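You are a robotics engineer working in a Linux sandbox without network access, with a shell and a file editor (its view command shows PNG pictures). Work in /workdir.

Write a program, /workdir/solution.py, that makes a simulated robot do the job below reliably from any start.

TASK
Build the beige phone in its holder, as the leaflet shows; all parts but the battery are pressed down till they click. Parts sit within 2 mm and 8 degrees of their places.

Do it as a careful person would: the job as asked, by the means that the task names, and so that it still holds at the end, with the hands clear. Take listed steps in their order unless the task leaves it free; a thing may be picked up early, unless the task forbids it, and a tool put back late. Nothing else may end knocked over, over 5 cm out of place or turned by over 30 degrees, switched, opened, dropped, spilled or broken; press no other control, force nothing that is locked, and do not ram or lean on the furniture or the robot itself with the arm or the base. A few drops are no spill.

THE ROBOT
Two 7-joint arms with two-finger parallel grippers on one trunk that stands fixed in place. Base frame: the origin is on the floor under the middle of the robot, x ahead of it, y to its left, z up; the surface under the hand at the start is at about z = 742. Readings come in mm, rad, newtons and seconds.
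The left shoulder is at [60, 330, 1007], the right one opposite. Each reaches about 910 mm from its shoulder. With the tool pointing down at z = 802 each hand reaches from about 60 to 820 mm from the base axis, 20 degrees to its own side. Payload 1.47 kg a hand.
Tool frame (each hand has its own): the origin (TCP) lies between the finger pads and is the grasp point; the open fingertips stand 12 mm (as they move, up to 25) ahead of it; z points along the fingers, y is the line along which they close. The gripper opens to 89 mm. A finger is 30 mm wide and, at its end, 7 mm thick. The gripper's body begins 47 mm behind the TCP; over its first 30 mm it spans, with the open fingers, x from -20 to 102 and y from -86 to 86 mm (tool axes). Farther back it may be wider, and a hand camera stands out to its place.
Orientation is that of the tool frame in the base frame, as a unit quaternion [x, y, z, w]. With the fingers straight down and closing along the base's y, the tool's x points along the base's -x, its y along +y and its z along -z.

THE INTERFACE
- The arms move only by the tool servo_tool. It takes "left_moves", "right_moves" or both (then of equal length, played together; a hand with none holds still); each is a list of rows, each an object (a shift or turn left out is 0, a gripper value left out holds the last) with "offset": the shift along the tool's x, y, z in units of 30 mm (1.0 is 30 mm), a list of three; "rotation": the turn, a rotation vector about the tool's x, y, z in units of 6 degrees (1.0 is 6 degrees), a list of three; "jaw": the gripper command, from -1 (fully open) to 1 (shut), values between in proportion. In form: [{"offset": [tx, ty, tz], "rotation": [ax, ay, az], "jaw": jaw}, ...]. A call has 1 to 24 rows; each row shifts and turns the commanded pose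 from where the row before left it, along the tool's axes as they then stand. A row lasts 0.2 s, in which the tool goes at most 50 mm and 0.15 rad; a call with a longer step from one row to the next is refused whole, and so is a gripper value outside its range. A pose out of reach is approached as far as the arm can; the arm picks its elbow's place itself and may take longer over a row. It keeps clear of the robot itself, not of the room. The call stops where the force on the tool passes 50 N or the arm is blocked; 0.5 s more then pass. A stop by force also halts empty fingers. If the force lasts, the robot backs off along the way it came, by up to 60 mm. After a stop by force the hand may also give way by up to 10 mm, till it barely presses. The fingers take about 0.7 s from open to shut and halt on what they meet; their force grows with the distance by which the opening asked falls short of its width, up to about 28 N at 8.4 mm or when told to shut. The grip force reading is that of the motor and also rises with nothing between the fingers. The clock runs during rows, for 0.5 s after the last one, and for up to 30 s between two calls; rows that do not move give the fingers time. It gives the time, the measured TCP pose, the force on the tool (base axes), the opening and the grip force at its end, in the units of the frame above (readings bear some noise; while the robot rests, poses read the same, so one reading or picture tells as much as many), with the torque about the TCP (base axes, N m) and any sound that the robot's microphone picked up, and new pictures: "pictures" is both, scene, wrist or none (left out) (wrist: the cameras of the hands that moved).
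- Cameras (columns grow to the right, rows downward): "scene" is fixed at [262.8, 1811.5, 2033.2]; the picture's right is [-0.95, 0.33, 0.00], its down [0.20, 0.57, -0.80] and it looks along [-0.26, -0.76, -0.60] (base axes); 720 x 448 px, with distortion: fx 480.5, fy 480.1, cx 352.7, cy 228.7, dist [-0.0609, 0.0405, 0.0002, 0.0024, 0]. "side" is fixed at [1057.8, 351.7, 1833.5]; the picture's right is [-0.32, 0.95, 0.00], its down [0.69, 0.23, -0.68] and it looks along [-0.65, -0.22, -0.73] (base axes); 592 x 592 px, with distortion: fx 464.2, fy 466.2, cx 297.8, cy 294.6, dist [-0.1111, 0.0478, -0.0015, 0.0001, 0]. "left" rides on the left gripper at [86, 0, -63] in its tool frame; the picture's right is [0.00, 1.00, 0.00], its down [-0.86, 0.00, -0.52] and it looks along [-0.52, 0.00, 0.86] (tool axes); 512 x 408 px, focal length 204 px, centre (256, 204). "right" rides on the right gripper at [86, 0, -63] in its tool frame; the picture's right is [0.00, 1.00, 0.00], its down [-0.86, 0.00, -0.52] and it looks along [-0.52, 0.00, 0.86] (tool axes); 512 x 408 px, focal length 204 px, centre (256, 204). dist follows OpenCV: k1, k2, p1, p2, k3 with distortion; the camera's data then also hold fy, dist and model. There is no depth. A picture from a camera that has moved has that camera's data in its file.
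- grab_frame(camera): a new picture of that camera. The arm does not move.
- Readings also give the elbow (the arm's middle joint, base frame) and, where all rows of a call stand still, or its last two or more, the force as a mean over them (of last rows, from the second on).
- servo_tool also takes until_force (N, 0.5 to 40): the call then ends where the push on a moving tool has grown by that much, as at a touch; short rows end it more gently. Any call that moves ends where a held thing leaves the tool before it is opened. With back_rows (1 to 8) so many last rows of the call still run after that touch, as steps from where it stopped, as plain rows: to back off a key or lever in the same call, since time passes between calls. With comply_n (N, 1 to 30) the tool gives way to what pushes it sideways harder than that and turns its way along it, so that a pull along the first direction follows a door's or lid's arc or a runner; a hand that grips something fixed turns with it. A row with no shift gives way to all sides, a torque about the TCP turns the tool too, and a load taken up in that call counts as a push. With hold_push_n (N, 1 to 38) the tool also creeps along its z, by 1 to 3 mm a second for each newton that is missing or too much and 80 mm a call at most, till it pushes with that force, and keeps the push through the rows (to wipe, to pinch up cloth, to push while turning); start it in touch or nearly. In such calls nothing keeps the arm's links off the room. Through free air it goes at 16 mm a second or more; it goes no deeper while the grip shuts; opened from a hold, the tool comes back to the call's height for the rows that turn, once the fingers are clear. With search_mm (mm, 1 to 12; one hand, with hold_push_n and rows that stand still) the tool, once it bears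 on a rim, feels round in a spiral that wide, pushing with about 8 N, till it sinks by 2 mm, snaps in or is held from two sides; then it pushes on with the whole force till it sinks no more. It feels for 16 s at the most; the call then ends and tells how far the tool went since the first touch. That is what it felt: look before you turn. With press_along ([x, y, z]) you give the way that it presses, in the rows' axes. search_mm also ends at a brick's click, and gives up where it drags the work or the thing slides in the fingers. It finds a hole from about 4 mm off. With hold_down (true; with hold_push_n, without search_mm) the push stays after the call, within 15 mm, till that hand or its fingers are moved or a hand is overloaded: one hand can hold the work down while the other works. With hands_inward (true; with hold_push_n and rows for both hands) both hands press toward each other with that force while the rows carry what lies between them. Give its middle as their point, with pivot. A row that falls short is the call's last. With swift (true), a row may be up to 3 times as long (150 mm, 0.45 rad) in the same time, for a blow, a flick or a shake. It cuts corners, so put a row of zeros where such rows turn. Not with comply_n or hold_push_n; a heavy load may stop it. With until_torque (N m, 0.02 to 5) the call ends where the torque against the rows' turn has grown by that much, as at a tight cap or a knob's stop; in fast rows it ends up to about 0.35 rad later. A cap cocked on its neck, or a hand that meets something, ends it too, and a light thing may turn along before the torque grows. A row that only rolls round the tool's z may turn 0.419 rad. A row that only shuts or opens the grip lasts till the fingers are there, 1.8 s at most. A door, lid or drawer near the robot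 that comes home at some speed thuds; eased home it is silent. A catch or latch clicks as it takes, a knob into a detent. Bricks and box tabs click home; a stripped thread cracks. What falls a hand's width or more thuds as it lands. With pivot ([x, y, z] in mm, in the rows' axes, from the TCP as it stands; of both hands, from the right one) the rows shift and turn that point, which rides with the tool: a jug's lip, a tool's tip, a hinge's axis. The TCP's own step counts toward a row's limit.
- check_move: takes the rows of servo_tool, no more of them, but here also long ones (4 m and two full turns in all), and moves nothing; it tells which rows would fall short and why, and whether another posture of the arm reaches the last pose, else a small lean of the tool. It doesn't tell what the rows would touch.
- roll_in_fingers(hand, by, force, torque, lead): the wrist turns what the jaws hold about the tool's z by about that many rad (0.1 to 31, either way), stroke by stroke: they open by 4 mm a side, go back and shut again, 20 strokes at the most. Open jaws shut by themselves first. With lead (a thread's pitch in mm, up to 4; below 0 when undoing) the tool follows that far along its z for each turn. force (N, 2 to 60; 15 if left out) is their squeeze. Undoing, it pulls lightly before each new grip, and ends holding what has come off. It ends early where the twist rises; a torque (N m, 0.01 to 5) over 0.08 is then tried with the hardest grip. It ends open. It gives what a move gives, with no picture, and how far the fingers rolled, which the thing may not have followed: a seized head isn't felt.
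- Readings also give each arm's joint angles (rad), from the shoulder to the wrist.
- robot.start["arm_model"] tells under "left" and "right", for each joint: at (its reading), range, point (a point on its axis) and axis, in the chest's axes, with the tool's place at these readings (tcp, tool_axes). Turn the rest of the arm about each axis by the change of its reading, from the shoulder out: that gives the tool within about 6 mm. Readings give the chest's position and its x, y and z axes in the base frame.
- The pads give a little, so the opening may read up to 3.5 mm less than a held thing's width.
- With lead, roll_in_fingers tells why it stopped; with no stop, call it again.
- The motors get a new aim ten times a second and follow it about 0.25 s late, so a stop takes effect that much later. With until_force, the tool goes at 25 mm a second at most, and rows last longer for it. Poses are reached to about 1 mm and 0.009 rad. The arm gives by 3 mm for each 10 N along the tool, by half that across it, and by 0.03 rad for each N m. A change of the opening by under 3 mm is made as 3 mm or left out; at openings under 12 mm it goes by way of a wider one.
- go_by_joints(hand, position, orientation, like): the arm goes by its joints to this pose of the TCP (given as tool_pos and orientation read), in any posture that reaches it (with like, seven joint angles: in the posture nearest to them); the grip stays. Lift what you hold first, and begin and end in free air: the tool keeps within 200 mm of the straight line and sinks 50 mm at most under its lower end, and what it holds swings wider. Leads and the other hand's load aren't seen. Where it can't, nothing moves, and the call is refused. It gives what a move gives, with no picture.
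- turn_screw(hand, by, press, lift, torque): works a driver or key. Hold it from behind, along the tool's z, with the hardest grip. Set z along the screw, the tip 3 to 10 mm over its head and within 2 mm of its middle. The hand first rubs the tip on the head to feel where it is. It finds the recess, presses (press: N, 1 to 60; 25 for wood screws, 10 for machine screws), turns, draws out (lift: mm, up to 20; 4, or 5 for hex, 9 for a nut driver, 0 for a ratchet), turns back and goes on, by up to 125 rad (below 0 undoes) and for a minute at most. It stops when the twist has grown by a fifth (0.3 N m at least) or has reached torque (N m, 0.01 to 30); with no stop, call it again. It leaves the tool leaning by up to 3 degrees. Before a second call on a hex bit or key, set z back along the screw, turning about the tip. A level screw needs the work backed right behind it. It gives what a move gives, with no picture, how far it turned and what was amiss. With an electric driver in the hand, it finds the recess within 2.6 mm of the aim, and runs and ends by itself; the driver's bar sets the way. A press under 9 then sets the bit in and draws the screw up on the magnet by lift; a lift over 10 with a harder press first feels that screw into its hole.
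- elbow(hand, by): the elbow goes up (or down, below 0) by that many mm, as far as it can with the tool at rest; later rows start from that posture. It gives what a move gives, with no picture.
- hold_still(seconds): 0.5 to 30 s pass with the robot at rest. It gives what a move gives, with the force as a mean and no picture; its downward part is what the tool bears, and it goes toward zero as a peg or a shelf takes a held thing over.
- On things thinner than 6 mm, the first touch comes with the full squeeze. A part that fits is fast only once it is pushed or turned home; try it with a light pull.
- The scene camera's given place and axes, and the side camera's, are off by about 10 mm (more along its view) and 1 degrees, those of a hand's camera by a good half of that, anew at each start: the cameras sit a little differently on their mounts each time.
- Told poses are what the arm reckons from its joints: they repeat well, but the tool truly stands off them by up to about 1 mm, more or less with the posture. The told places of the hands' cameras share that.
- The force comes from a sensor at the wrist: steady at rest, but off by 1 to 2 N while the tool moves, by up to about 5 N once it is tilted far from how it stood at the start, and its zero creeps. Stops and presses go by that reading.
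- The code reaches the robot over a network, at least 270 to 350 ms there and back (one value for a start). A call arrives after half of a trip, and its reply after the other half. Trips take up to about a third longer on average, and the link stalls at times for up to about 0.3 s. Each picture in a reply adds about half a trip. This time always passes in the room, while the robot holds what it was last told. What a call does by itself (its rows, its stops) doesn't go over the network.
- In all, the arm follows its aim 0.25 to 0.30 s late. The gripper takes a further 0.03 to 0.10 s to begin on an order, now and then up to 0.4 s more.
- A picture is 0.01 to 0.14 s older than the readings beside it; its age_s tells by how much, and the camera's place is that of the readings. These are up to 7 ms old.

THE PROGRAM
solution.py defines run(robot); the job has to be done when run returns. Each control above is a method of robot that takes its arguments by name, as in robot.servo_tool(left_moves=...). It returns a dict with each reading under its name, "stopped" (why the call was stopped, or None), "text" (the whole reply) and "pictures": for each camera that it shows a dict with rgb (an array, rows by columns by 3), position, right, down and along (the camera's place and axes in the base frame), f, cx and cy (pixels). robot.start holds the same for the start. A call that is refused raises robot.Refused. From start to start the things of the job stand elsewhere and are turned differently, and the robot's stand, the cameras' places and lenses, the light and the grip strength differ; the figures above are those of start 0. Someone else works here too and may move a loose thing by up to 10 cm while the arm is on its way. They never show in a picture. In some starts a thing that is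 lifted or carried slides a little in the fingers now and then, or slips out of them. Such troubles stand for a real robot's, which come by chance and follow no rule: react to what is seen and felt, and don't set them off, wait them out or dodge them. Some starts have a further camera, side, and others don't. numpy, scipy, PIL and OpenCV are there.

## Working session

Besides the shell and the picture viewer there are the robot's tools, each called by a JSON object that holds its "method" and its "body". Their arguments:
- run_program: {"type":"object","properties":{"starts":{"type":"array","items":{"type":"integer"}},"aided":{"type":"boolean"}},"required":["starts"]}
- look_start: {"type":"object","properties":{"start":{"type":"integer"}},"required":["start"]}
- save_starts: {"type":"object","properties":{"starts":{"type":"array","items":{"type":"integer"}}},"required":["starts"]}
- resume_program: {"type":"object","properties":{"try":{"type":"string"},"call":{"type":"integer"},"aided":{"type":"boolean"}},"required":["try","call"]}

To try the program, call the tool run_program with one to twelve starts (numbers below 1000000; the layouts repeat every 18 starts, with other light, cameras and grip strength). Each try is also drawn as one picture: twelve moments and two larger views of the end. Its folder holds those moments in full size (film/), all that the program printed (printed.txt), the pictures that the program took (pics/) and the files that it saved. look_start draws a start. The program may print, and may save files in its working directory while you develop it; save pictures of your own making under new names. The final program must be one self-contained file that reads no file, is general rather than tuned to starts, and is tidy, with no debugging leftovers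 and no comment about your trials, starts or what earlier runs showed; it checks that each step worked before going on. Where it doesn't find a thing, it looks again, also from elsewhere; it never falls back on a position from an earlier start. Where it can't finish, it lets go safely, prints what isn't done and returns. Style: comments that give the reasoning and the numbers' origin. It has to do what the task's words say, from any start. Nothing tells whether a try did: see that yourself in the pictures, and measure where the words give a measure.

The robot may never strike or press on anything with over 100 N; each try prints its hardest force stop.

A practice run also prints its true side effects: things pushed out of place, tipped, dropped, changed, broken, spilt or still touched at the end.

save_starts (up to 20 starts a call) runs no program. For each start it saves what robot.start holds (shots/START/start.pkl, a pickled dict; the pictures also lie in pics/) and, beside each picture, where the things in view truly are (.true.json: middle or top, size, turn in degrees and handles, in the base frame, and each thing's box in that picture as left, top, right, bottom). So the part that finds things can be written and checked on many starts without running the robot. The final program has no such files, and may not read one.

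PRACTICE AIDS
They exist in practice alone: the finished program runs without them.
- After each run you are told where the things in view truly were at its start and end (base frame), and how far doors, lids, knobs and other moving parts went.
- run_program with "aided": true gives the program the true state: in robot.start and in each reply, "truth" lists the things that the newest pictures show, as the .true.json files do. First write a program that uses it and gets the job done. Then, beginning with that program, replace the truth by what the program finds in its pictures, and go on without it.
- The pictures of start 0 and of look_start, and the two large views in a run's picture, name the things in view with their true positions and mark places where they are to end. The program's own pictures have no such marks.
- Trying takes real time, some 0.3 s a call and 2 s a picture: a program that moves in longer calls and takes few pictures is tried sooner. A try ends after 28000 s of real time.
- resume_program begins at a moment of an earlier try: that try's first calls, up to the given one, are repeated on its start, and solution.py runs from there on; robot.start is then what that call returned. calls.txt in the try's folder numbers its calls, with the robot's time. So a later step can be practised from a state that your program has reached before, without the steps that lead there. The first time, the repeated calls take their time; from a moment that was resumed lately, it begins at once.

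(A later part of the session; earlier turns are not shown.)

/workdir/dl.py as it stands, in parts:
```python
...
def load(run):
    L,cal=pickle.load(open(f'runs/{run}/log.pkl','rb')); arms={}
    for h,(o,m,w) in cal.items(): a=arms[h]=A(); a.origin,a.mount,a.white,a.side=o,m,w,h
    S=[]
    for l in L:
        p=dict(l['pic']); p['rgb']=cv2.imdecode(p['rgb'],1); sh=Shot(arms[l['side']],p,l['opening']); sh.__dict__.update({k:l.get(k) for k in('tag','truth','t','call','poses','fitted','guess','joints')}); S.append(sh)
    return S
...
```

```bash
cd /workdir; cat src/d_models.py src/e_zparts.py
```

```text
# ---------------------------------------------------------------------------------------------
# What things look like. Sizes and colours are measured on the kit.
# ---------------------------------------------------------------------------------------------
PAINTS = {  # colour where the mat's green reads 125 and the frame is grey; spread of lightness and of the two tints
    'table': (156, 155, 153, .30, .06, .06), 'grey_mat': (106, 108, 114, .22, .06, .06),
    'mat': (33, 124, 157, .22, .16, .06), 'pad': (187, 133, 147, .18, .07, .06),
    'pad_side': (70, 56, 65, .35, .14, .07), 'holder': (50, 50, 51, .45, .06, .06),
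    'holder_side': (9, 39, 49, .35, .45, .10), 'frame': (140, 140, 141, .30, .05, .05), 'clamp': (43, 72, 116, .40, .14, .09),
    'finger': (24, 26, 28, .45, .20, .10), 'black': (47, 49, 52, .28, .09, .07),
    'black_side': (20, 26, 30, .38, .28, .12), 'white': (212, 214, 219, .21, .05, .05),
    'print': (150, 150, 153, .45, .05, .05), 'label': (185, 186, 190, .30, .05, .05),
    'blue_board': (60, 74, 103, .28, .14, .11), 'green_board': (63, 83, 72, .27, .15, .09),
    'silver': (164, 165, 172, .30, .06, .06), 'silver_side': (60, 105, 125, .45, .40, .12),
    'brass': (159, 152, 138, .22, .06, .06), 'brass_side': (55, 75, 75, .45, .40, .14),
    'orange': (130, 76, 52, .32, .16, .17), 'orange_side': (26, 36, 27, .35, .42, .22),
    'gold': (177, 146, 88, .34, .12, .19), 'gold_side': (35, 71, 46, .32, .36, .22),
    'red': (125, 66, 68, .32, .17, .10), 'red_side': (55, 34, 38, .35, .26, .11),
    'yellow': (194, 183, 69, .26, .09, .32), 'foil': (190, 116, 40, .22, .09, .26),
    'mesh': (160, 162, 169, .17, .05, .05), 'light_cover': (86, 89, 96, .20, .05, .05),
    'dark_cover': (59, 63, 68, .22, .06, .05), 'beige': (187, 164, 126, .18, .05, .06),
    'beige_side': (113, 106, 86, .22, .08, .07), 'navy': (46, 49, 67, .33, .06, .10),
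    'glass': (58, 58, 60, .42, .07, .06), 'hole': (25, 30, 30, .60, .45, .25)}
PAINT_NAMES = list(PAINTS)
SIDE_PAINTS = np.array([PAINT_NAMES.index(name + '_side' * (name + '_side' in PAINTS)) for name in PAINTS])


def as_lit(paints, facing_up):
    """Faces that look sideways lie in shade, and metal ones mirror the mat."""
    return np.where(facing_up > 0.5, paints, SIDE_PAINTS[paints])


class Prism:
    """An upright convex block. `paint` names the colour of its top, and that of the rest if it differs."""

    def __init__(self, outline, foot, top, paint):
        self.outline, self.foot, self.top = np.array(outline, float), foot, top
        names = paint.split()
        self.corners = np.array([(*corner, z) for z in (foot, top) for corner in self.outline])
        runs = np.roll(self.outline, -1, 0) - self.outline
        outward = np.c_[runs[:, 1], -runs[:, 0], np.zeros(len(runs))] / np.linalg.norm(runs, axis=1)[:, None]
        self.normals = np.r_[[UP, -UP], outward].astype(np.float32)
        self.offsets = np.r_[top, -foot, (outward[:, :2] * self.outline).sum(1)].astype(np.float32)
        self.paints = np.array([PAINT_NAMES.index(name) for name in names[:1] + names[-1:] * (1 + len(runs))])

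    def cast(self, starts, rays):
        """How far along each ray it enters the block (infinite for a miss), and through which face."""
        rates = self.normals @ rays.T.astype(np.float32) + np.float32(1e-9)
        lengths = (self.offsets[:, None] - self.normals @ starts.T.astype(np.float32)) / rates
        entries = np.where(rates < 0, lengths, -np.inf)
        entry, leave = entries.max(0), np.where(rates > 0, lengths, np.inf).min(0)
        return np.where((entry < leave) & (leave > 0), entry, np.inf), (entries == entry).argmax(0)


def box(x0, x1, y0, y1, foot, top, paint, radius=0.0):
    outline = [np.array([x - radius * np.sign(x - (x0 + x1) / 2), y - radius * np.sign(y - (y0 + y1) / 2)])
               + radius * towards(90 * quarter + angle)[:2]
               for quarter, (x, y) in enumerate([(x1, y1), (x0, y1), (x0, y0), (x1, y0)])
               for angle in ((0, 30, 60, 90) if radius else (0,))]
    return Prism(outline, foot, top, paint)


def block(x, y, width, length, foot, top, paint, radius=0.0):
    return box(x - width / 2, x + width / 2, y - length / 2, y + length / 2, foot, top, paint, radius)


def disc(x, y, diameter, foot, top, paint):
    return Prism([(x, y) + diameter / 2 * towards(angle)[:2] for angle in range(0, 360, 20)], foot, top, paint)


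MAT_BOUNDS = (-250, 250, -204, 150)
TABLE_TOP = -2.0
RIM = 25.0
PADS = [(199.5, 75.5, 30, 21), (114.5, 75.5, 18, 12.5), (114.5, 5.5, 11.5, 11.5), (199.5, 6, 7.5, 7.5),
        (114.5, -59.3, 13, 13), (199.5, -59.3, 10, 10), (114.5, -124.5, 10, 10), (199.5, -124.3, 8, 8),
        (-100, -34.5, 10, 70.5), (-200, -149.8, 32, 30), (-100.3, -149.8, 36.5, 16), (-30.2, -154.2, 13, 28),
        (29.5, -149.5, 12, 12), (-108, 85, 40, 53)]
HOLDER = [block(-0.5, 0.5, 95, 196, 0, 8, 'holder'), block(-0.5, 0.5, 57, 146, 8, 20, 'black'),
          *[block(-0.5, y, 32, 12, 8, 22, 'clamp') for y in (-83.5, 84.5)],
          *[disc(-0.5, y, 4.5, 22, 23, 'frame') for y in (-83.5, 84.5)],
          *[disc(x, y, 8, 8.5, 9, 'frame') for x in (-39.5, 38.5) for y in (-89, 90)]]
GROUND = [box(-900, 275, -229, 500, -4, TABLE_TOP, 'table', 85), box(-758, -258, -204, 150, TABLE_TOP, 0, 'grey_mat'),
          box(*MAT_BOUNDS, TABLE_TOP, 0, 'mat'), *[block(*pad, 0, 7, 'pad') for pad in PADS], *HOLDER]
BENCH = GROUND + [block(-0.5, 0.5, 72, 156, 20, RIM, 'frame', 9)]  # the frame overhangs its support


def on_plate(points):
    """Whether these points lie on the holder's plate, below the frame."""
    return (np.abs(points) < (50, 100, RIM - 5)).all(-1)


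SHAPES = {
    'port board': [
        block(0, 0, 24, 18, 0, 0.8, 'blue_board'), box(-12, -8.2, -9, -1.6, 0.8, 4, 'black'),
        box(-6, 2, -9, -1.6, 0.8, 4, 'silver'), box(4.3, 12, -9, -1.6, 0.8, 4, 'brass'),
        box(-4.4, 8.3, 2.3, 7, 0.8, 1.8, 'black')],
    'main board': [
        block(0, 0, 44, 31, 0, 0.8, 'green_board'), box(-22, -1.8, -4.1, 15.5, 0.8, 4, 'brass'),
        box(0.2, 22, -4.1, 15.5, 0.8, 4, 'silver'), box(3.8, 18.3, 0.9, 11.4, 4, 4.05, 'white'),
        box(5, 13, 2.2, 10.2, 4.05, 4.1, 'print'), box(-11.5, 1.3, -11.5, -6.5, 0.8, 1.8, 'black')],
    'front camera': [block(0, 0, 8, 8, 0, 4.5, 'black'), disc(0, 0, 6.6, 4.5, 5.5, 'black'),
                     disc(0, 0, 3.8, 5.5, 5.55, 'glass')],
    'earpiece': [block(0, 0, 16, 8, 0, 5, 'black'), block(0, 0, 13.5, 5.5, 5, 5.05, 'white')],
    'wide camera': [block(0, 0, 11, 11, 0, 5, 'orange'), disc(0, 0, 9, 5, 6, 'black'),
                    disc(0, 0, 5, 6, 6.05, 'glass')],
    'main camera': [block(0, 0, 14, 14, 0, 6, 'gold'), disc(0, 0, 11.5, 6, 7, 'black'),
                    disc(0, 0, 6.5, 7, 7.05, 'glass')],
    'speaker box': [block(0, 0, 14, 17, 0, 5, 'black'), box(-5.3, 5.3, -4.3, 6.6, 5, 5.05, 'mesh'),
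                    box(-4.2, 4.2, -7.8, -5.5, 5, 5.05, 'red')],
    'vibration motor': [disc(0, 0, 9, 0, 4, 'silver'), disc(0, 0, 6.3, 4, 4.5, 'black')],
    'headphone socket': [block(0, 0, 7, 14, 0, 5, 'red'), box(-2.6, 2.6, 0, 5.7, 5, 5.05, 'gold')],
    'battery': [
        block(0, 0, 58, 70.6, 0, 6, 'label silver'), *[block(0, y, 58, 2.7, 0, 6, 'yellow') for y in (-36.65, 36.65)],
        box(13, 22, 24, 33, 6, 6.05, 'print'), box(-3, 7.5, 38, 41, 3, 3.2, 'silver')],
    'flex cable': [
        block(0, 0, 12, 90, 3.5, 4, 'foil'), block(0, 0, 14, 28, 3.5, 6, 'white'),
        *[block(0, y, 13, 5.5, 0, 4, 'black') for y in (-47.75, 47.75)]],
    'lower cover': [
        block(0, 0, 52, 24, 5, 6, 'light_cover', 2), box(-24, 24, -12, -11, 0, 5, 'light_cover'),
        box(8, 21, -5.5, 2.7, 6, 6.05, 'white'), box(8.8, 14.5, -4.3, 1.5, 6.05, 6.1, 'print')],
    'upper cover': [
        block(0, 0, 48, 45, 5, 6, 'dark_cover', 3), *[block(x, 0, 1, 40, 0, 5, 'dark_cover') for x in (-23.5, 23.5)],
        box(-20, 20, 16.5, 20, 6, 6.05, 'mesh')],
    'back shell': [
        block(0, 0, 72, 156, 0, 8.5, 'beige', 9), disc(0, -7.8, 37.5, 13, 18.5, 'black'),
        disc(-24, 65, 9, 8.5, 8.55, 'hole'), disc(-24, 44.5, 7, 8.5, 8.55, 'hole')],
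    'camera window': [
        block(0, 0, 19, 38, 0, 2.6, 'black', 3), *[disc(0, y, 12.5, 2.6, 2.65, 'print') for y in (-10, 10)],
        *[disc(0, y, 10.8, 2.65, 2.7, 'navy') for y in (-10, 10)]]}


def hand_shape(opening):
    """The fingers, their links and the palm in the tool's axes; all but the fingertips with room to spare."""
    tip, inner = tip_depth(opening), opening / 2
    steps = [(0, 20, FINGER_HALF_WIDTH, FINGER_THICKNESS), (8, 20, FINGER_HALF_WIDTH, FINGER_THICKNESS + 2),
             (19, 41, FINGER_HALF_WIDTH + 1, 16), (38, 52, FINGER_HALF_WIDTH + 4, 24), (50, 75, FINGER_HALF_WIDTH + 4, 45)]
    return [box(-half, half, *sorted((side * inner, side * (inner + out))), tip - back, tip - front, 'finger')
            for side in (-1, 1) for front, back, half, out in steps] + [box(-40, 40, -200, 200, -70, -36, 'finger')]


def draw(shot, things, before=None, step=2):
    """The paint and the depth at every `step`th pixel of the shot, for things given as (prisms, pose)."""
    rows, columns = shot.rgb.shape[:2]
    pixels = np.stack(np.meshgrid(np.arange(0, columns, step), np.arange(0, rows, step)), -1) + (step - 1) / 2
    rays = shot.rays(pixels)
    before = before or (np.zeros(rays.shape[:2], np.uint8), np.full(rays.shape[:2], 5000, np.float32))
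    paint, depth = before[0].copy(), before[1].copy()
    for prisms, place in things:
        camera = inverse(place) @ shot.camera
        for prism in prisms:
            corners = shot.pixels(prism.corners, camera) / step
            low, high = np.maximum(corners.min(0) - 1, 0).astype(int), np.maximum(corners.max(0) + 2, 0).astype(int)
            patch = np.s_[low[1]:high[1], low[0]:high[0]]
            if depth[patch].size:
                length, face = prism.cast(camera[None, :3, 3], rays[patch].reshape(-1, 3) @ camera[:3, :3].T)
                length, face = length.reshape(depth[patch].shape), face.reshape(depth[patch].shape)
                nearer = (length < depth[patch]) & (length > 0)
                depth[patch][nearer] = length[nearer]
                paint[patch][nearer] = as_lit(prism.paints, prism.normals @ place[2, :3])[face[nearer]]
    return paint, depth


class Heights:
    """The top of the highest thing over each spot of the bench."""
    STEP = 0.5
    LOW, HIGH = np.array([-420, -330], np.float32), np.array([380, 300], np.float32)

    def __init__(self, things, below=None):
        columns, rows = ((self.HIGH - self.LOW) / self.STEP).astype(int)
        self.map = np.full((rows, columns), TABLE_TOP, np.float32) if below is None else below.map.copy()
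        for prisms, place in things:
            for prism in prisms:
                cells = self.cells(carry(place, prism.corners))
                (left, first), (right, last) = cells.min(0), cells.max(0) + 1
                for row in range(first, last, 64):  # in strips, to spare memory
                    patch = np.s_[row:min(row + 64, last), left:right]
                    spots = np.stack(np.mgrid[patch][::-1], -1).reshape(-1, 2) * self.STEP + self.LOW
                    sky = carry(inverse(place), np.c_[spots, np.full(len(spots), 200.0)])
                    drop = prism.cast(sky, -place[None, 2, :3])[0]
                    self.map[patch] = np.maximum(self.map[patch], 200 - drop.reshape(self.map[patch].shape))

    def cells(self, points):
        return np.clip(np.rint((points[..., :2] - self.LOW) / self.STEP), 0,
                       np.array(self.map.shape[::-1]) - 1).astype(int)

    def at(self, points):
        cells = self.cells(points)
        return self.map[cells[..., 1], cells[..., 0]]

    def grown(self, by):
        """The same with everything this much wider all round, or narrower if `by` is below 0."""
        other = Heights([], self)
        reach = cv2.getStructuringElement(cv2.MORPH_ELLIPSE, (2 * round(abs(by) / self.STEP) + 1,) * 2)
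        other.map = (cv2.dilate if by > 0 else cv2.erode)(self.map, reach)
        return other

    def gaps(self, poses, points):
        """For each pose, how far the lowest of its points stands above what lies under it."""
        world = carry_all(poses.astype(np.float32), np.asarray(points, np.float32))
        return (world[..., 2] - self.at(world)).min(1)


BARE_BENCH = Heights([(BENCH, np.eye(4))])


# ---------------------------------------------------------------------------------------------
# The parts, in the leaflet's order
# ---------------------------------------------------------------------------------------------
POCKET_FLOOR = RIM - 1.5
CLICK_TRAVEL = 1.5  # a part lies this far above its seat till it is pressed home

# Two opposite faces to grip: the direction across them, their middle, how far apart and how long they are,
# the heights of their lower and upper edges, and how much worse they are to grip than flat faces at the middle.
Faces = namedtuple('Faces', 'angle x y width length foot top cost', defaults=[0.0])


# A round patch on a part's top, the axis about which the part could be taken for turned, and the patch's least contrast.
Mark = namedtuple('Mark', 'x y radius axis least')
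Find = namedtuple('Find', 'pose score')
NOT_FOUND = Find(None, -np.inf)


def sides(width, length, top):
    return [Faces(0, 0, 0, width, min(length, 24), 0, top), Faces(90, 0, 0, length, min(width, 24), 0, top)]


def all_round(y, diameter, foot, top, cost):
    return [Faces(angle, 0, y, diameter, 3, foot, top, cost) for angle in range(0, 180, 30)]


class Part:
    """`period` is the least turn that leaves it the same, and `press` the spot on its top to press on."""

    def __init__(self, name, place, period, grips, press, mark=None):
        self.name, self.period, self.grips, self.prisms = name, period, grips, SHAPES[name]
        self.seat, self.press, self.mark = pose(position=place), press, mark
        self.rest = shifted(self.seat, UP * (CLICK_TRAVEL if press else 0))
        self.pose, self.fitted = None, False
        self.steps = self.detours = self.presses = self.misses = 0
        self.trust = 0.0        # what it adds to the score that there is other reason to expect it at its pose
        self.failed_grips = []  # the tool's poses in the part's axes
        self.size = np.ptp(np.concatenate([prism.corners for prism in self.prisms]), axis=0)
        self.area, self.small = self.size[:2].prod(), self.size[:2].max() < 20
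        self.middle = np.array([0, 0, 0.6 * self.size[2]])
        self.rough, self.fine, self.finest = (Sketch(self.prisms, count) for count in (50, 200, 700))
        tops = self.fine.shown[-1] & (self.fine.normals[:, 2] > 0)
        share = np.bincount(self.fine.paints[tops], self.fine.areas[tops], len(PAINTS)) / self.fine.areas[tops].sum()
        self.paints = np.flatnonzero(share > 0.08)
        # The ways that it may lie. Only small parts are thick enough to stay on a side or on their top.
        step = 30 if self.small else 15 if self.size[:2].max() < 60 else 9
        faces = [turn('x', 180), turn('x', 90)] + [turn('y', 90)] * (period > 90)
        faces += [turn('x', -90), turn('y', -90)] * (period > 180)
        self.lies = np.concatenate([turn('z', np.arange(0, period, step))]
                                   + [turn('z', np.arange(0, 360, 30)) @ face for face in faces if self.small])

    def upper_side(self, place):
        """The part's own axis that points up the most."""
        return np.eye(3)[np.abs(place[2, :3]).argmax()] * np.sign(place[2, :3])

    def laid_flat(self, place):
        """The pose turned about the part's middle onto the face that it most nearly lies on."""
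        rotation = place[:3, :3] @ Rotation.align_vectors([place[2, :3]], [self.upper_side(place)])[0].as_matrix()
        return pose(rotation, carry(place, self.middle) - rotation @ self.middle)

    def spin(self, place):
        """How far it is turned from the way that it goes in."""
        return wrap(bearing(place[..., :3, 0]), self.period)

    def lies_in_place(self):
        """A part that is pressed can still be slid a little; the battery has to lie within 2 mm by itself."""
        offset = np.linalg.norm(self.pose[:2, 3] - self.seat[:2, 3])
        return (offset < (3.0 if self.press else 1.4) and abs(self.spin(self.pose)) < (9 if self.press else 2)
                and tilt_of(self.pose) < (20 if self.press else 4))

    def gap_to(self, other, places=None):
        """How close the two parts come, as they lie or at these two poses."""
        own, others = places or (self.pose, other.pose)
        return np.linalg.norm(carry(others, other.fine.points)[:, None] - carry(own, self.rough.hull), axis=-1).min()

    def apart(self, a, b):
        """Roughly how far the part's rim moves from one pose to the other."""
        relative = a[:3, :3].T @ b[:3, :3]
        angle = np.radians(np.hypot(self.spin(relative), tilt_of(relative)))
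        return np.linalg.norm(carry(a, self.middle) - carry(b, self.middle)) + angle * self.size[:2].max() / 2


def leaflet():
    """The places are measured on the frame. The boards are gripped on their chips, the flex cable on its pad."""
    return [
        Part('port board', (1.5, -63, POCKET_FLOOR), 360, [Faces(0, 0, -5.3, 24, 7.4, 0, 4)], (0, -3, 4)),
        Part('main board', (9, 46, POCKET_FLOOR), 360, [Faces(0, 0, 5.7, 44, 19.6, 0, 4)], (0, 1, 4)),
        Part('front camera', (-5.5, 69.5, POCKET_FLOOR), 90, sides(8, 8, 4.5), (0, 0, 5.5), Mark(0, 0, 1.9, 'x', 0.08)),
        Part('earpiece', (14.5, 69.5, POCKET_FLOOR), 180, sides(16, 8, 5), (0, 0, 5)),
        Part('wide camera', (-24, 44.5, POCKET_FLOOR), 90, sides(11, 11, 5), (0, 0, 6)),
        Part('main camera', (-24, 65, POCKET_FLOOR), 90, sides(14, 14, 6), (0, 0, 7)),
        Part('speaker box', (23.2, -61.5, POCKET_FLOOR), 360, sides(14, 17, 5), (0, 0, 5)),
        Part('headphone socket', (-17, -65, POCKET_FLOOR), 360, sides(7, 14, 5), (0, 0, 5)),
        Part('vibration motor', (-27.9, -59.5, POCKET_FLOOR), 1, all_round(0, 9, 0, 4, 0.5), (0, 0, 4.5),
             Mark(0, 0, 2.7, 'x', 0.3)),
        Part('battery', (-0.5, -11, POCKET_FLOOR), 360, sides(58, 76, 6), None, Mark(17.5, 28.5, 4.5, 'z', 0.1)),
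        Part('flex cable', (3.6, -10.9, RIM), 180,
             [Faces(0, 0, 0, 14, 24, 2.5, 4.5), *[Faces(0, 0, y, 13, 5.5, 0, 4, 4.0) for y in (-47.75, 47.75)]], (0, 0, 6)),
        Part('lower cover', (0, -62.4, 24), 360, [Faces(0, 0, 0, 52, 20, 5, 6)], (0, 0, 6)),
        Part('upper cover', (8.8, 52.3, 24), 360, [Faces(0, 0, 0, 48, 24, 0, 6), Faces(90, 0, 0, 45, 24, 5, 6)],
             (0, 0, 6)),
        Part('back shell', (-0.4, 0.2, POCKET_FLOOR), 360, [Faces(0, 0, 0, 72, 24, 0, 8.5), *all_round(-7.8, 37.5, 13, 18.5, 1.5)], (0, 0, 18.5)),
        Part('camera window', (-23, 54.9, 32.5), 180, sides(19, 38, 2.6), (0, 0, 2.6))]
```

```bash
cd /workdir; cat dev.py; cat ov.sh seg.sh lg.sh; grep -n "met something" -B8 -A2 runs/027_start120/out.txt | cut -c1-220 | head -120
```

```text
# ----- development only
import pickle, time, contextlib, traceback, os
np.set_printoptions(precision=1, suppress=True, linewidth=200)
DEV = dict(t=0, truth={}, tag='cal', shots=[], job=None, calls=0, states=[])
BUDGET = 2600
REN = {'new main board': 'main board', 'new battery': 'battery'}
class OverBudget(Exception): pass
def log(*a):
    print(f"{DEV['t']:6.0f} #{DEV['calls']}", *[round(float(x), 2) if isinstance(x, (float, np.floating)) else x for x in a], flush=True)
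def log_tag(t): DEV['tag'] = t
def log_job(j): DEV['job'] = j
def log_reply(arm, r):
    if r is not arm.robot.start: DEV['calls'] += 1
    DEV['t'] = r['time_s']; DEV['reply'] = r
    if r.get('truth') and (r.get('pictures') or not DEV['truth']): DEV['truth'] = {**DEV['truth'], **{REN.get(t['name'], t['name']): {**t, 't': DEV['t']} for t in r['truth']}}
    if r.get('heard'): log('HEARD', r['heard'])
    if r.get('stopped') and 'as much as was asked' not in r['stopped']: log('STOP', r['stopped'][:200])
    if DEV['t'] > DEV.get('t0', 0) + BUDGET: raise OverBudget()
def log_shot(shot, pic):
    j = DEV['job']; p = dict(pic); p['rgb'] = cv2.imencode('.png', shot.rgb)[1]
    DEV['shots'].append(dict(tag=DEV['tag'], side=shot.arm.side, pic=p, opening=shot.opening, truth=DEV['truth'], t=DEV['t'], call=DEV['calls'], joints=shot.arm.joints,
                             poses={q.name: q.pose for q in j.parts}, fitted=[q.name for q in j.parts if q.fitted]))
def log_state(j, part):
    log('STATE', part.name)
    DEV['states'].append(dict(t=DEV['t'], calls=DEV['calls'], parts={p.name: (p.pose, p.fitted, p.trust, p.detours) for p in j.parts}, busy=j.busy.side,
                              arms={a.side: (a.origin, a.mount, a.white) for a in j.arms}))
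def truth_error(part, P, arm):
    t = DEV['truth'].get(part.name)
    if t is None or P is None: return ''
    T = inverse(arm.origin) @ pose(turn('z', t['yaw']), t['centre']); c = carry(P, (0, 0, part.size[2] / 2))
    return f"err {c - T[:3, 3]} yaw {wrap(bearing(P[:3, 0]) - bearing(T[:3, 0]), part.period):.0f} true tilt {t['tilt']}" + (' (old)' if t['t'] < DEV['t'] else '')
def log_found(kind, part, P, score, arm, more=''):
    log(kind, part.name, *([None] if P is None else [P[:3, 3], round(bearing(P[:3, 0])), f't{tilt_of(P):.0f}']), f'score {score:.1f}', truth_error(part, P, arm), more)
def log_move(part, m):
    a, b = m.start @ m.grip, m.goal @ m.grip
    log('MOVE', part.name, m.arm.side, 'cost', m.cost, 'w', m.width, 'pick', tool_angles(a).round(), 'put', tool_angles(b).round(), 'tw', round(m.arm.twist(a)), round(m.arm.twist(b)),
        'tip', carry(m.grip, (0, 0, tip_depth(m.width or 0))), 'goal', m.goal[:3, 3], round(tilt_of(m.goal)))
def log_hand(job, kind, arm, part, P):
    if DEV['truth']: log_tag(kind + ':' + part.name); arm.look(); DEV['shots'][-1]['guess'] = P
    log('  ' + kind, part.name, truth_error(part, P, arm))
def resumed(robot):
    now = robot.start
    name, st = min(((n, s) for n in open('/workdir/resume.txt').read().split() for s in pickle.load(open(f'/workdir/runs/{n}/states.pkl', 'rb'))), key=lambda x: abs(x[1]['t'] - now['time_s']))
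    DEV['name'] = name
    first = pickle.load(open(f'/workdir/shots/{int(name.split("start")[1]) % 18}/start.pkl', 'rb'))
    robot.start = {**{k: first[k] for k in ('arm_model', 'chest axes', 'chest position')}, **now}
    j = Job(robot); log_job(j); DEV['t0'] = now['time_s']; DEV['calls'] = st['calls']; log('resumed', st['t'], now['time_s'])
    for a in j.arms:
        a.origin, a.mount, a.white = st['arms'][a.side]
        if a.side == st['busy']: j.busy = j.favourite = a; j.unparked = {a}
    for p in j.parts:
        p.pose, p.fitted, p.trust, p.detours = st['parts'][p.name]
        if p.fitted: p.pose = p.seat
    if 'experiment' in globals() and experiment(j): return
    j.build()
    j.stand_back()
_run = run
def run(robot):
    t0 = time.process_time()
    with open('out.txt', 'w') as f, contextlib.redirect_stdout(f):
        try: resumed(robot) if robot.start['time_s'] > 5 else _run(robot)
        except Exception: traceback.print_exc(file=f)
        log('END cpu', time.process_time() - t0)
    j = DEV['job']
    pickle.dump((DEV['shots'], {a.side: (a.origin, a.mount, a.white) for a in j.arms}), open('log.pkl', 'wb'))
    pickle.dump(DEV['states'], open('states.pkl', 'wb'))
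    print('left:', [p.name for p in j.parts if not p.fitted], round(DEV['t']))
#!/bin/bash
# ov.sh RUNNUMBER: what was not routine
for d in runs/$1_*; do echo "== $d $(tail -1 $d/out.txt)"; grep "TROUBLE\|MISS\|STOP\|refused\|stray\|sought\|missed\|HEARD [^s]\|Error\|Stopped" $d/out.txt | sed 's/  */ /g; s/ err .*//' | cut -c1-130 | head -${2:-10}; echo -n "moves: "; grep MOVE $d/out.txt | awk '{print $4$5}' | uniq -c | awk '$1>1' | tr -s ' \n' ' '; echo -n "; presses: "; grep "  press" $d/out.txt | awk '{print $4$5}' | uniq -c | awk '$1>1' | tr -s ' \n' ' '; echo; done
#!/bin/bash
# seg.sh RUN FROM [N]: the log from a line to the next FITTED
W=${W:-170} ./lg.sh $1 "$2" 900 | sed -n "2,/FITTED/p" | sed 's/ exp [0-9.]* other [0-9.]*//; s/ tw [-0-9]* [-0-9]*//; s/^ *[0-9]* #[0-9]* //' | head -${3:-60}; echo
#!/bin/bash
# lg.sh RUN [FROM_REGEX] [N]: the log without the routine lines
sed -n "/${2:-.}/,\$p" runs/$1/out.txt | grep -v '^ *[0-9]* #[0-9]*       \[\|STATE\|HEARD snap\|#[0-9]* park\|#[0-9]* unwind\|#[0-9]* elbow\|#[0-9]* cal \|  press \|  down ' | sed 's/  */ /g; s/np.float32(\([0-9.]\{4\}\)[0-9]*)/\1/g; s/ mark $//; s/true tilt/tt/; s/\[ /[/g; s/ \]/]/g' | cut -c1-${W:-175} | head -${3:-60}
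63-   295 #131 STATE main board
64-   301 #132 park left 1.33 [  5. -36. -18. 141. -11.  74.   3.]
65-   303 #133 unwind right [ 36.   7.  -3. 124.   1.  50.  -1.]
66-   308 #136 SHORT right [0.9 2.  3.7] 0.29 [18.6 36.1 -6.8 94.7  5.2 73.4  0. ]
67-   310 #138 close main board [213.1  13.1   5. ] -6 t20 score 6.2  exp 6.2 other 6.2 mark 
68-   310 #138 direct inf detour 3.61
69-   310 #138 MOVE main board right cost 3.61 w 44 pick [ 83. -14.  -0.] put [100.   6.  -0.] tw -18 -2 tip [0.  7.3 1.2] goal [220.   40.    0.4] 0
70-   314 #139 SHORT right [0.1 3.5 2.1] 0.34 [17.8 40.7 -8.5 86.6 10.2 66.8 11.9]
71:   320 #143 TROUBLE the fingers met something over the main board
72-   320 #143 STATE main board
73-   325 #146 SHORT right [-0.   2.6  3. ] 0.26 [18.2 36.1 -7.4 95.2 13.4 72.3 14.9]
74-   327 #148 close main board [213.1  13.2   4.9] -6 t19 score 6.3  exp 6.3 other 6.3 mark 
75-   327 #148 direct inf detour 4.6
76-   327 #148 MOVE main board right cost 4.6 w 44 pick [ 83. -13.  -0.] put [100.   6.  -0.] tw -18 -2 tip [0.  7.3 1.2] goal [220.   40.    0.4] 0
77-   330 #149 SHORT right [1.7 2.7 2.5] 0.22 [17.4 40.2 -8.3 87.3 10.1 66.3 12. ]
78:   336 #153 TROUBLE the fingers met something over the main board
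79-   336 #153 STATE main board
80-   341 #156 SHORT right [1.  2.9 3.3] 0.48 [18.2 35.7 -7.2 95.8 13.1 71.6 15. ]
81-   344 #158 close main board [213.1  13.2   4.9] -6 t20 score 6.4  exp 6.4 other 6.4 mark 
82-   344 #158 direct inf detour 5.61
83-   344 #158 MOVE main board right cost 5.61 w 44 pick [ 84. -14.  -0.] put [100.   6.  -0.] tw -18 -2 tip [0.  7.3 1.2] goal [220.   40.    0.4] 0
84-   348 #159 SHORT right [-0.6  3.4  2.6] 0.23 [17.5 40.2 -8.  87.2  9.9 66.1 12.3]
85:   354 #163 TROUBLE the fingers met something over the main board
86-   354 #163 STATE main board
87-   360 #166 SHORT right [1.2 2.5 3.4] 0.46 [17.7 35.5 -6.8 96.  13.1 71.5 14.5]
88-   362 #168 close main board [213.   13.1   4.9] -6 t19 score 6.3  exp 6.3 other 6.3 mark 
89-   362 #168 direct inf detour 6.6
90-   362 #168 MOVE main board right cost 6.6 w 44 pick [ 84. -13.  -0.] put [100.   6.  -0.] tw -17 -2 tip [0.  7.3 1.2] goal [220.   40.    0.4] 0
91-   365 #169 SHORT right [0.7 3.5 1.6] 0.31 [17.2 40.3 -7.7 87.2  9.6 66.  11.9]
92:   370 #172 TROUBLE the fingers met something over the main board
93-   370 #172 STATE main board
94-   375 #175 SHORT right [1.1 2.1 2.8] 0.31 [17.5 35.7 -6.6 95.8 13.1 71.8 15. ]
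95-   378 #177 close main board [212.9  13.3   5.3] -6 t21 score 6.3  exp 6.3 other 6.3 mark 
96-   378 #177 direct inf detour 7.64
97-   378 #177 MOVE main board right cost 7.64 w 44 pick [ 84. -15.   0.] put [100.   6.  -0.] tw -17 -2 tip [0.  7.3 1.2] goal [220.   40.    0.4] 0
98-   381 #178 SHORT right [0.5 4.1 1.9] 0.27 [16.3 42.1 -7.2 83.9  9.9 69.4 12. ]
99:   388 #183 TROUBLE the fingers met something over the main board
100-   388 #183 STATE main board
101-   393 #186 SHORT right [0.6 2.7 3.5] 0.29 [17.4 35.9 -6.3 95.2 12.7 72.2 15. ]
102-   395 #188 close main board [213.1  13.2   4.9] -6 t19 score 6.3  exp 6.3 other 6.3 mark 
103-   395 #188 direct inf detour 8.6
104-   395 #188 MOVE main board right cost 8.6 w 44 pick [ 84. -13.  -0.] put [100.   6.  -0.] tw -18 -2 tip [0.  7.3 1.2] goal [220.   40.    0.4] 0
105-   399 #189 SHORT right [0.9 2.6 1.7] 0.2 [17.1 40.  -7.4 87.7  9.1 65.7 12.5]
106:   405 #193 TROUBLE the fingers met something over the main board
107-   405 #193 STATE main board
108-   410 #196 SHORT right [1.1 3.  3. ] 0.15 [17.2 35.9 -6.2 95.4 12.7 71.9 15.1]
109-   412 #198 close main board [212.9  13.2   5.3] -7 t21 score 6.3  exp 6.3 other 6.3 mark 
110-   412 #198 direct inf detour 9.64
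111-   412 #198 MOVE main board right cost 9.64 w 44 pick [ 83. -15.  -0.] put [100.   6.  -0.] tw -17 -2 tip [0.  7.3 1.2] goal [220.   40.    0.4] 0
112-   415 #199 SHORT right [1.6 3.9 2.7] 0.22 [15.9 41.8 -6.8 84.4  9.8 69.  12.2]
113:   421 #203 TROUBLE the fingers met something over the main board
114-   421 #203 STATE main board
115-   426 #206 SHORT right [1.1 2.2 3.3] 0.44 [17.2 35.5 -6.  95.8 12.3 71.7 15.3]
--
146-   522 #261       [ 0.6 -0.6  2.8] [ 0.8 -1.4 16.8]
147-   525 #263   FITTED main board 
148-   525 #263 direct inf detour 5.29
149-   525 #263 STATE front camera
150-   535 #267 SHORT right [0.7 2.9 2. ] 0.19 [ 40.7  29.6   3.  112.   38.   34.7  82.5]
151-   537 #269 close front camera [ -32.9 -131.4   -0.2] -90 t0 score 6.0  exp 6.2 other 6.2 mark [0.08, 0.53]
152-   537 #269 MOVE front camera right cost 1.25 w 8 pick [90. -0. -0.] put [90.  0. -0.] tw -43 -30 tip [-13.5   0.    0.2] goal [-5.5 69.5 25. ] 0
153-   542 #270 SHORT right [3.5 2.1 3.3] 0.52 [ 42.   28.1   0.2 109.1  -0.6  42.8  42.4]
154:   548 #273 TROUBLE the fingers met something over the front camera
155-   548 #273 STATE front camera
156-   556 #277 SHORT right [0.4 3.3 2. ] 0.17 [ 40.   29.6   4.  112.   37.1  34.5  83. ]
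157-   558 #279 close front camera [ -32.9 -131.2   -0.3] -179 t0 score 6.1  exp 6.1 other 6.3 mark [0.08, 0.44]
158-   558 #279 MOVE front camera right cost 2.25 w 8 pick [91.  0. -0.] put [90.  0. -0.] tw -42 -30 tip [ -0.  -13.5   0.2] goal [-5.5 69.5 25. ] 0
159-   563 #280 SHORT right [2.7 1.3 2.7] 0.26 [ 41.1  28.3   1.3 108.7  -1.2  43.1  42.3]
160:   571 #285 TROUBLE the fingers met something over the front camera
161-   571 #285 STATE front camera
162-   579 #289 SHORT right [-0.1  2.9  3. ] 0.31 [ 39.5  29.5   4.6 112.   36.1  34.4  83.8]
```

```bash
cd /workdir; for d in runs/027_*; do echo $d $(grep -c "SHORT right" $d/out.txt) $(grep -c "SHORT left" $d/out.txt); done; grep -n "SHORT\|FITTED\|touch right\|touch left" runs/027_start120/out.txt | cut -c1-150 | sed -n 1,100p; ls runs/027_start120; sed -n 136,146p runs/027_start120/calls.txt | cut -c1-400
```

```text
runs/027_start109 0 0
runs/027_start110 0 0
runs/027_start111 0 0
runs/027_start113 0 0
runs/027_start114 0 0
runs/027_start115 0 0
runs/027_start116 0 1
runs/027_start120 42 0
6:    58 #21 touch left 0.03 [165.   0.  -0.]
10:    76 #26 SHORT right [ 0.6 -0.6  3. ] 0.39 [  9.2  33.7  17.1 103.2  22.3  33.8 -79.1]
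11:    82 #29 SHORT right [0.6 1.4 4.8] 0.24 [44.7 32.2 -7.3 98.3  5.3 50.   1.2]
12:    87 #32 SHORT right [1.  2.6 2.9] 0.32 [ 37.4  32.6 -10.3  98.2   7.1  49.8  -9.4]
13:    93 #35 SHORT right [-1.1  1.8  3.6] 0.35 [ 74.2  42.9 -36.3  95.8   0.2  40.1  73.4]
14:    99 #38 SHORT right [1.3 1.2 3.9] 0.43 [ 64.8  42.3 -33.9  89.1  26.7  57.1 109.6]
17:   105 #41 SHORT right [2.6 0.9 3. ] 0.35 [ 57.8  42.9 -31.6  89.2  25.6  55.3  93.6]
18:   112 #45 touch right -3.11 [15.  0. -0.]
20:   125 #49 SHORT right [1.2 1.3 2.7] 0.17 [ 74.7   6.4 -31.  148.6 -11.5  19.2  54.6]
21:   129 #52 SHORT right [-0.3  1.9  2.6] 0.29 [ 65.5  16.9 -27.9 135.3   3.8  22.1  35.6]
22:   133 #55 SHORT right [-0.7  2.   3.3] 0.14 [ 44.2  23.4 -16.7 122.9  11.9  25.3  -0.9]
23:   138 #58 SHORT right [-0.7  2.2  3.4] 0.15 [ 36.5  35.4 -14.3 103.7  13.7  32.5  -5.3]
24:   143 #61 SHORT right [-1.7  1.   2.9] 0.2 [ 32.   39.3 -20.9  98.7  18.   35.5   2.7]
25:   148 #64 SHORT right [0.9 1.2 3.8] 0.19 [ 36.   30.7 -21.9 113.3  16.7  29.1   3.9]
26:   152 #67 SHORT right [0.  1.2 3.5] 0.27 [ 43.4  18.8 -24.8 132.5  12.4  21.1   9.3]
27:   157 #70 SHORT right [0.7 1.1 3.8] 0.4 [ 53.9   6.5 -32.3 149.4  -2.3  15.8  24.2]
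61:   295 #131   FITTED port board 
66:   308 #136 SHORT right [0.9 2.  3.7] 0.29 [18.6 36.1 -6.8 94.7  5.2 73.4  0. ]
70:   314 #139 SHORT right [0.1 3.5 2.1] 0.34 [17.8 40.7 -8.5 86.6 10.2 66.8 11.9]
73:   325 #146 SHORT right [-0.   2.6  3. ] 0.26 [18.2 36.1 -7.4 95.2 13.4 72.3 14.9]
77:   330 #149 SHORT right [1.7 2.7 2.5] 0.22 [17.4 40.2 -8.3 87.3 10.1 66.3 12. ]
80:   341 #156 SHORT right [1.  2.9 3.3] 0.48 [18.2 35.7 -7.2 95.8 13.1 71.6 15. ]
84:   348 #159 SHORT right [-0.6  3.4  2.6] 0.23 [17.5 40.2 -8.  87.2  9.9 66.1 12.3]
87:   360 #166 SHORT right [1.2 2.5 3.4] 0.46 [17.7 35.5 -6.8 96.  13.1 71.5 14.5]
91:   365 #169 SHORT right [0.7 3.5 1.6] 0.31 [17.2 40.3 -7.7 87.2  9.6 66.  11.9]
94:   375 #175 SHORT right [1.1 2.1 2.8] 0.31 [17.5 35.7 -6.6 95.8 13.1 71.8 15. ]
98:   381 #178 SHORT right [0.5 4.1 1.9] 0.27 [16.3 42.1 -7.2 83.9  9.9 69.4 12. ]
101:   393 #186 SHORT right [0.6 2.7 3.5] 0.29 [17.4 35.9 -6.3 95.2 12.7 72.2 15. ]
105:   399 #189 SHORT right [0.9 2.6 1.7] 0.2 [17.1 40.  -7.4 87.7  9.1 65.7 12.5]
108:   410 #196 SHORT right [1.1 3.  3. ] 0.15 [17.2 35.9 -6.2 95.4 12.7 71.9 15.1]
112:   415 #199 SHORT right [1.6 3.9 2.7] 0.22 [15.9 41.8 -6.8 84.4  9.8 69.  12.2]
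115:   426 #206 SHORT right [1.1 2.2 3.3] 0.44 [17.2 35.5 -6.  95.8 12.3 71.7 15.3]
120:   432 #209 SHORT right [0.2 3.  1.5] 0.41 [16.9 40.5 -7.  86.7  8.6 66.6 13.1]
125:   457 #225 SHORT right [0.1 2.9 2.6] 0.48 [15.2 41.1 -4.3 86.8  3.9 76.3 -0.5]
129:   463 #228 SHORT right [-0.2  3.   2.9] 0.52 [16.3 34.2 -4.8 99.4  3.3 46.8  0.1]
134:   497 #247 SHORT right [-1.4  1.2  3.3] 0.14 [27.8 54.9  2.  61.6 13.5 82.8 35.3]
137:   503 #250 SHORT right [0.2 3.3 2.7] 0.44 [33.7 47.9 -5.7 73.3  5.  58.7 42. ]
147:   525 #263   FITTED main board 
150:   535 #267 SHORT right [0.7 2.9 2. ] 0.19 [ 40.7  29.6   3.  112.   38.   34.7  82.5]
153:   542 #270 SHORT right [3.5 2.1 3.3] 0.52 [ 42.   28.1   0.2 109.1  -0.6  42.8  42.4]
156:   556 #277 SHORT right [0.4 3.3 2. ] 0.17 [ 40.   29.6   4.  112.   37.1  34.5  83. ]
159:   563 #280 SHORT right [2.7 1.3 2.7] 0.26 [ 41.1  28.3   1.3 108.7  -1.2  43.1  42.3]
162:   579 #289 SHORT right [-0.1  2.9  3. ] 0.31 [ 39.5  29.5   4.6 112.   36.1  34.4  83.8]
184:   654 #329   FITTED front camera 
203:   731 #369   FITTED earpiece 
221:   801 #406   FITTED wide camera 
248:   912 #468   FITTED main camera 
267:   990 #510   FITTED speaker box 
285:  1056 #547   FITTED headphone socket 
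302:  1129 #582   FITTED vibration motor 
311:  1174 #604   FITTED battery 
330:  1240 #642   FITTED flex cable 
341:  1292 #666 SHORT right [1.2 2.  3.3] 0.35 [ 29.9  35.    8.8  96.3 -25.7  66.9 -38.3]
344:  1299 #669 SHORT right [-2.5  0.3  1.7] 0.11 [ 21.8  32.1  16.9 101.6 -12.   48.3 -45.7]
354:  1320 #682   FITTED lower cover 
356:  1329 #686 SHORT right [-1.3 -0.1  3.5] 0.45 [ 54.8  60.   15.   58.1 -40.1  69.4 -70.8]
375:  1396 #721   FITTED upper cover 
397:  1470 #759   FITTED back shell 
415:  1543 #798   FITTED camera window 
calls.txt
film
film.png
log.pkl
out.txt
pics
printed.txt
solution.py
states.pkl
136 308.1 s servo_tool
137 309.4 s servo_tool
138 310.4 s servo_tool
139 313.6 s servo_tool
140 314.8 s servo_tool
141 316.0 s servo_tool
142 318.1 s servo_tool
143 319.6 s servo_tool
144 321.5 s servo_tool
145 322.6 s servo_tool
146 324.9 s servo_tool
```

{"method": "save_starts", "body": {"starts": [120]}}

```text
shots/120: start.pkl, pics/000_scene.true.json, pics/000_right.true.json, pics/000_left.true.json, pics/000_side.true.json
```

```bash
cd /workdir; cat > t60.py <<'E'
import pickle, glob, numpy as np
from scipy.spatial.transform import Rotation as R
np.set_printoptions(precision=2, suppress=True, linewidth=200)
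for d in sorted(glob.glob('shots/*'), key=lambda s:int(s.split('/')[1])):
    s=pickle.load(open(d+'/start.pkl','rb')); out=[]
    for side in ('left','right'):
        p=s['pictures'][side]; Rt=R.from_quat(s[side+'_orientation']).as_matrix(); t=np.array(s[side+'_tool_pos'])
        out+= [Rt.T@(np.array(p['position'])-t), Rt.T@np.array(p['along']), round(p['f'],1), (p['cx'],p['cy'])]
    print(d,*out)
E
python3 t60.py
```

```text
shots/0 [ 85.8   -0.39 -63.5 ] [-0.52 -0.    0.86] 204.5 (256.0, 204.0) [ 85.5  -0.9 -62.7] [-0.52 -0.    0.86] 204.5 (256.0, 204.0)
shots/1 [ 85.9   0.1 -63.7] [-0.52 -0.    0.86] 204.5 (256.0, 204.0) [ 85.4   1.1 -62.2] [-0.52 -0.    0.86] 204.5 (256.0, 204.0)
shots/2 [ 85.8   0.1 -63.4] [-0.52  0.    0.86] 204.5 (256.0, 204.0) [ 86.4  -0.9 -62.8] [-0.52  0.    0.86] 204.5 (256.0, 204.0)
shots/3 [ 85.97  -0.07 -63.77] [-0.52 -0.    0.86] 204.5 (256.0, 204.0) [ 86.2  -0.9 -62.9] [-0.52 -0.    0.86] 204.5 (256.0, 204.0)
shots/4 [ 86.    -0.03 -63.3 ] [-0.52 -0.    0.86] 204.5 (256.0, 204.0) [ 85.6  -0.5 -63. ] [-0.52  0.    0.86] 204.5 (256.0, 204.0)
shots/5 [ 86.    0.2 -63.4] [-0.52 -0.    0.86] 204.5 (256.0, 204.0) [ 85.5    0.37 -62.8 ] [-0.52 -0.    0.86] 204.5 (256.0, 204.0)
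shots/6 [ 86.     0.07 -63.7 ] [-0.52 -0.    0.86] 204.5 (256.0, 204.0) [ 85.1   0.3 -62.9] [-0.52 -0.    0.86] 204.5 (256.0, 204.0)
shots/7 [ 86.3   0.  -63.4] [-0.52 -0.    0.86] 204.5 (256.0, 204.0) [ 85.08  -0.15 -62.67] [-0.52 -0.    0.86] 204.5 (256.0, 204.0)
shots/8 [ 85.9   0.4 -63.8] [-0.52  0.    0.86] 204.5 (256.0, 204.0) [ 85.27   0.5  -62.87] [-0.52 -0.    0.86] 204.5 (256.0, 204.0)
shots/9 [ 85.9    0.13 -63.3 ] [-0.52 -0.    0.86] 204.5 (256.0, 204.0) [ 85.2   -0.16 -62.7 ] [-0.52 -0.    0.86] 204.5 (256.0, 204.0)
shots/10 [ 85.7  -0.1 -63.6] [-0.52 -0.    0.86] 204.5 (256.0, 204.0) [ 85.1  -0.4 -62.6] [-0.52 -0.    0.86] 204.5 (256.0, 204.0)
shots/11 [ 86.3  -0.1 -63.7] [-0.52 -0.    0.86] 204.5 (256.0, 204.0) [ 87.    -0.43 -63.1 ] [-0.52 -0.    0.86] 204.5 (256.0, 204.0)
shots/12 [ 86.1   0.  -63.7] [-0.52 -0.    0.86] 204.5 (256.0, 204.0) [ 85.2    0.03 -62.6 ] [-0.52  0.    0.86] 204.5 (256.0, 204.0)
shots/13 [ 86.   -0.2 -63.6] [-0.52  0.    0.86] 204.5 (256.0, 204.0) [ 86.3  -0.6 -63. ] [-0.52  0.    0.86] 204.5 (256.0, 204.0)
shots/14 [ 86.3  -0.2 -63.7] [-0.52  0.    0.86] 204.5 (256.0, 204.0) [ 86.7  -0.8 -62.8] [-0.52  0.    0.86] 204.5 (256.0, 204.0)
shots/15 [ 85.97  -0.13 -63.57] [-0.52 -0.    0.86] 204.5 (256.0, 204.0) [ 88.52  -1.08 -61.32] [-0.52 -0.    0.86] 204.5 (256.0, 204.0)
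shots/16 [ 86.83   0.07 -63.73] [-0.52 -0.    0.86] 204.5 (256.0, 204.0) [ 87.4  -0.1 -62.7] [-0.52 -0.    0.86] 204.5 (256.0, 204.0)
shots/17 [ 86.1  -0.3 -63.3] [-0.52  0.    0.86] 204.5 (256.0, 204.0) [ 86.9  -0.3 -62.8] [-0.52  0.    0.86] 204.5 (256.0, 204.0)
shots/120 [ 86.4   0.3 -63.5] [-0.52  0.    0.86] 204.5 (256.0, 204.0) [ 84.88   0.83 -59.77] [-0.52  0.    0.86] 204.5 (256.0, 204.0)
```

```bash
cd /workdir; cat data.py | head -40; cat exp_common.py | head -60; ls runs/027_start120/pics | head -5; cat runs/027_start120/pics/$(ls runs/027_start120/pics | grep json | sed -n 12p); ls runs | sed 's/_.*//' | uniq -c | tr '\n' ' '
```

```text
import pickle,glob,re
for f in ('a_geom','b_arm','c_frame'): exec(open(f'/workdir/old/{f}.py').read())
np.set_printoptions(precision=2,suppress=True,linewidth=170)
class FakeArm: pass
def load(s,run='009'):
    log,cal=pickle.load(open(f'/workdir/runs/{run}_start{s}/log.pkl','rb'))
    arms={}
    for h,(m,p) in cal.items():
        a=arms[h]=FakeArm();a.mount=m;a.phone=p;a.side=h
    S=[];T={}
    for l in log:
        if l['side'] not in arms: continue
        sh=Shot(arms[l['side']],l['pic'],l['opening']);sh.tag=l['tag'];T={**T,**{t['name']:t for t in l['truth'] or []}};sh.truth=T;S.append(sh)
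    return S,arms
STARTS=[0,1,2,3,4,5,6,7,9,12,14,15]
NAMES=list(POCKETS)+['flex cable','upper cover','lower cover','back shell','camera window']
import pickle, time
NAMES=list(POCKETS)+['flex cable','upper cover','lower cover','back shell','camera window']
def view_pose(arm, point, height, heading, own=0, floor=45):
    """A pose with the camera `height` above the point, leaning out as far as the reach asks."""
    out = towards(arm.outward(point))
    for back, lean in [(0, lean) for lean in range(0, 31, 3)] + [(back, 30) for back in range(10, 400, 10)]:
        rotation = Rotation.from_rotvec(np.cross(out, UP) * lean, degrees=True).as_matrix() @ tool_turn(heading, own)
        tool = pose(rotation, point + height * UP - back * out - rotation @ CAMERA_MOUNT[:3, 3])
        tool = shifted(tool, UP * max(0, TABLE + floor - hand_outline(tool, FULL_OPENING)[:, 2].min()))
        if arm.spare_reach(tool) > 0:
            break
    return tool
def park(arm):
    side = np.sign(arm.shoulder[1])
    arm.travel(pose(tool_turn(10 * side), arm.shoulder + (270, 70 * side, 30)), TABLE + 150, FULL_OPENING)
def run(robot):
    import contextlib,traceback
    np.set_printoptions(precision=2,suppress=True,linewidth=200)
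    with open('out.txt','w') as f, contextlib.redirect_stdout(f):
        try: run2(robot)
        except Exception: traceback.print_exc(file=f)
        pickle.dump((LOG,CAL),open('log.pkl','wb'))
LOG=[];CAL={};T={}
def keep(a,tag):
    s=a.look(); LOG.append(dict(tag=tag,side=a.side,pic=a.reply['pictures'][a.side],opening=a.opening,truth=a.reply.get('truth'),joints=a.joints)); T.update({t['name']:t for t in a.reply.get('truth') or []}); return s
def calibrate(a,frame):
    shots=[];ms=[];yaw=bearing(frame[:3,0]);c=frame[:3,3]
    for tw,ahead,aside,lean in ((-120,45,40,0),(-50,10,-30,25),(0,45,50,0),(0,45,-50,0),(60,10,30,25),(120,45,-40,0)):
        hd=a.outward(c)+tw*np.sign(a.shoulder[1])
        a.travel(view_pose(a,c+ahead*towards(hd)+aside*towards(hd+90),110,hd,lean),TABLE+60)
        shots.append(keep(a,'cal')); ms.append(match_frame(shots[-1],c,30,yaw+np.arange(-6,7,1.5),(.88,.92,.96,1,1.04,1.08,1.12)))
    q=fit_frame(a,shots,ms); print('q',round(q,2)); CAL[a.side]=(a.mount,a.phone)
def begin(robot):
    arms=[Arm(robot,h) for h in ('left','right')]; T.update({t['name']:t for t in robot.start['truth']})
    m=find_mat([a.shot for a in arms])
    return arms,max([match_frame(a.shot,m,120,range(-180,180,4),(1,)) for a in arms],key=lambda b:b[0])[1]
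def jaw(w): return float(np.clip(1-2*w/FULL_OPENING,-1,1))
def tip(a): return carry(a.tool,(0,0,tip_depth(a.opening)))
def say(a,tag,text=False):
    r=a.reply; print(tag,'tip',carry(inverse(a.phone),tip(a)),'ang',tool_angles(a.tool),'F',a.force,'w',a.opening,'g',r[a.side+'_finger_force'],'t',r['time_s'],r['stopped'],{k:v for k,v in r.items() if k.split('_')[0] not in('left','right','text','pictures','truth','time','stopped','chest position','chest axes')})
    if text: print(r['text'])
def resume(robot,run):
    st=pickle.load(open(f'/workdir/shots/{run.split("start")[1]}/start.pkl','rb')); cal=pickle.load(open(f'/workdir/runs/{run}/log.pkl','rb'))[1]
    now=robot.start; print(list(now))
    class R:
        start=st
    arms=[Arm(R,h) for h in ('left','right')]
    for a in arms:
        a.robot=robot; a.note(now)
        if a.side in cal: a.mount,a.phone=CAL[a.side]=cal[a.side]
    return arms
def say(a,tag,text=False):
    r=a.reply; F=a.force@a.phone[:3,:3]
    print(tag,'tip',carry(inverse(a.phone),tip(a)),'ang',tool_angles(inverse(a.phone)@a.tool),'F',F,'w',a.opening,'t',r['time_s'],(r['stopped'] or '')[:18],{k:v for k,v in r.items() if k.split('_')[0] not in('left','right','text','pictures','truth','time','stopped','chest position','chest axes') and 'joints allow' not in k and not k.startswith('stopped')} or '')
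    if text: print(r['text'])
_note=Arm.note
def note(self,reply):
    if reply.get('heard'): print('   HEARD',reply['heard'],reply['time_s'])
    return _note(self,reply)
Arm.note=note
000_left.json
000_left.png
000_right.json
000_right.png
000_scene.json
{"position": [522.6, 1.7, 874.0], "right": [0.4422, 0.8969, -0.0023], "down": [0.7697, -0.3783, 0.5142], "along": [0.4603, -0.2292, -0.8577], "f": 204.5, "cx": 256.0, "cy": 204.0, "age_s": 0.032}      1 002       1 003       1 004       1 005       1 006       1 007       6 008      12 009       1 010       1 011       1 012       1 013       1 014       1 015       2 016       2 017       6 018       1 019       1 020       8 021       8 022       1 023       8 024       5 025       4 026       8 027 
```

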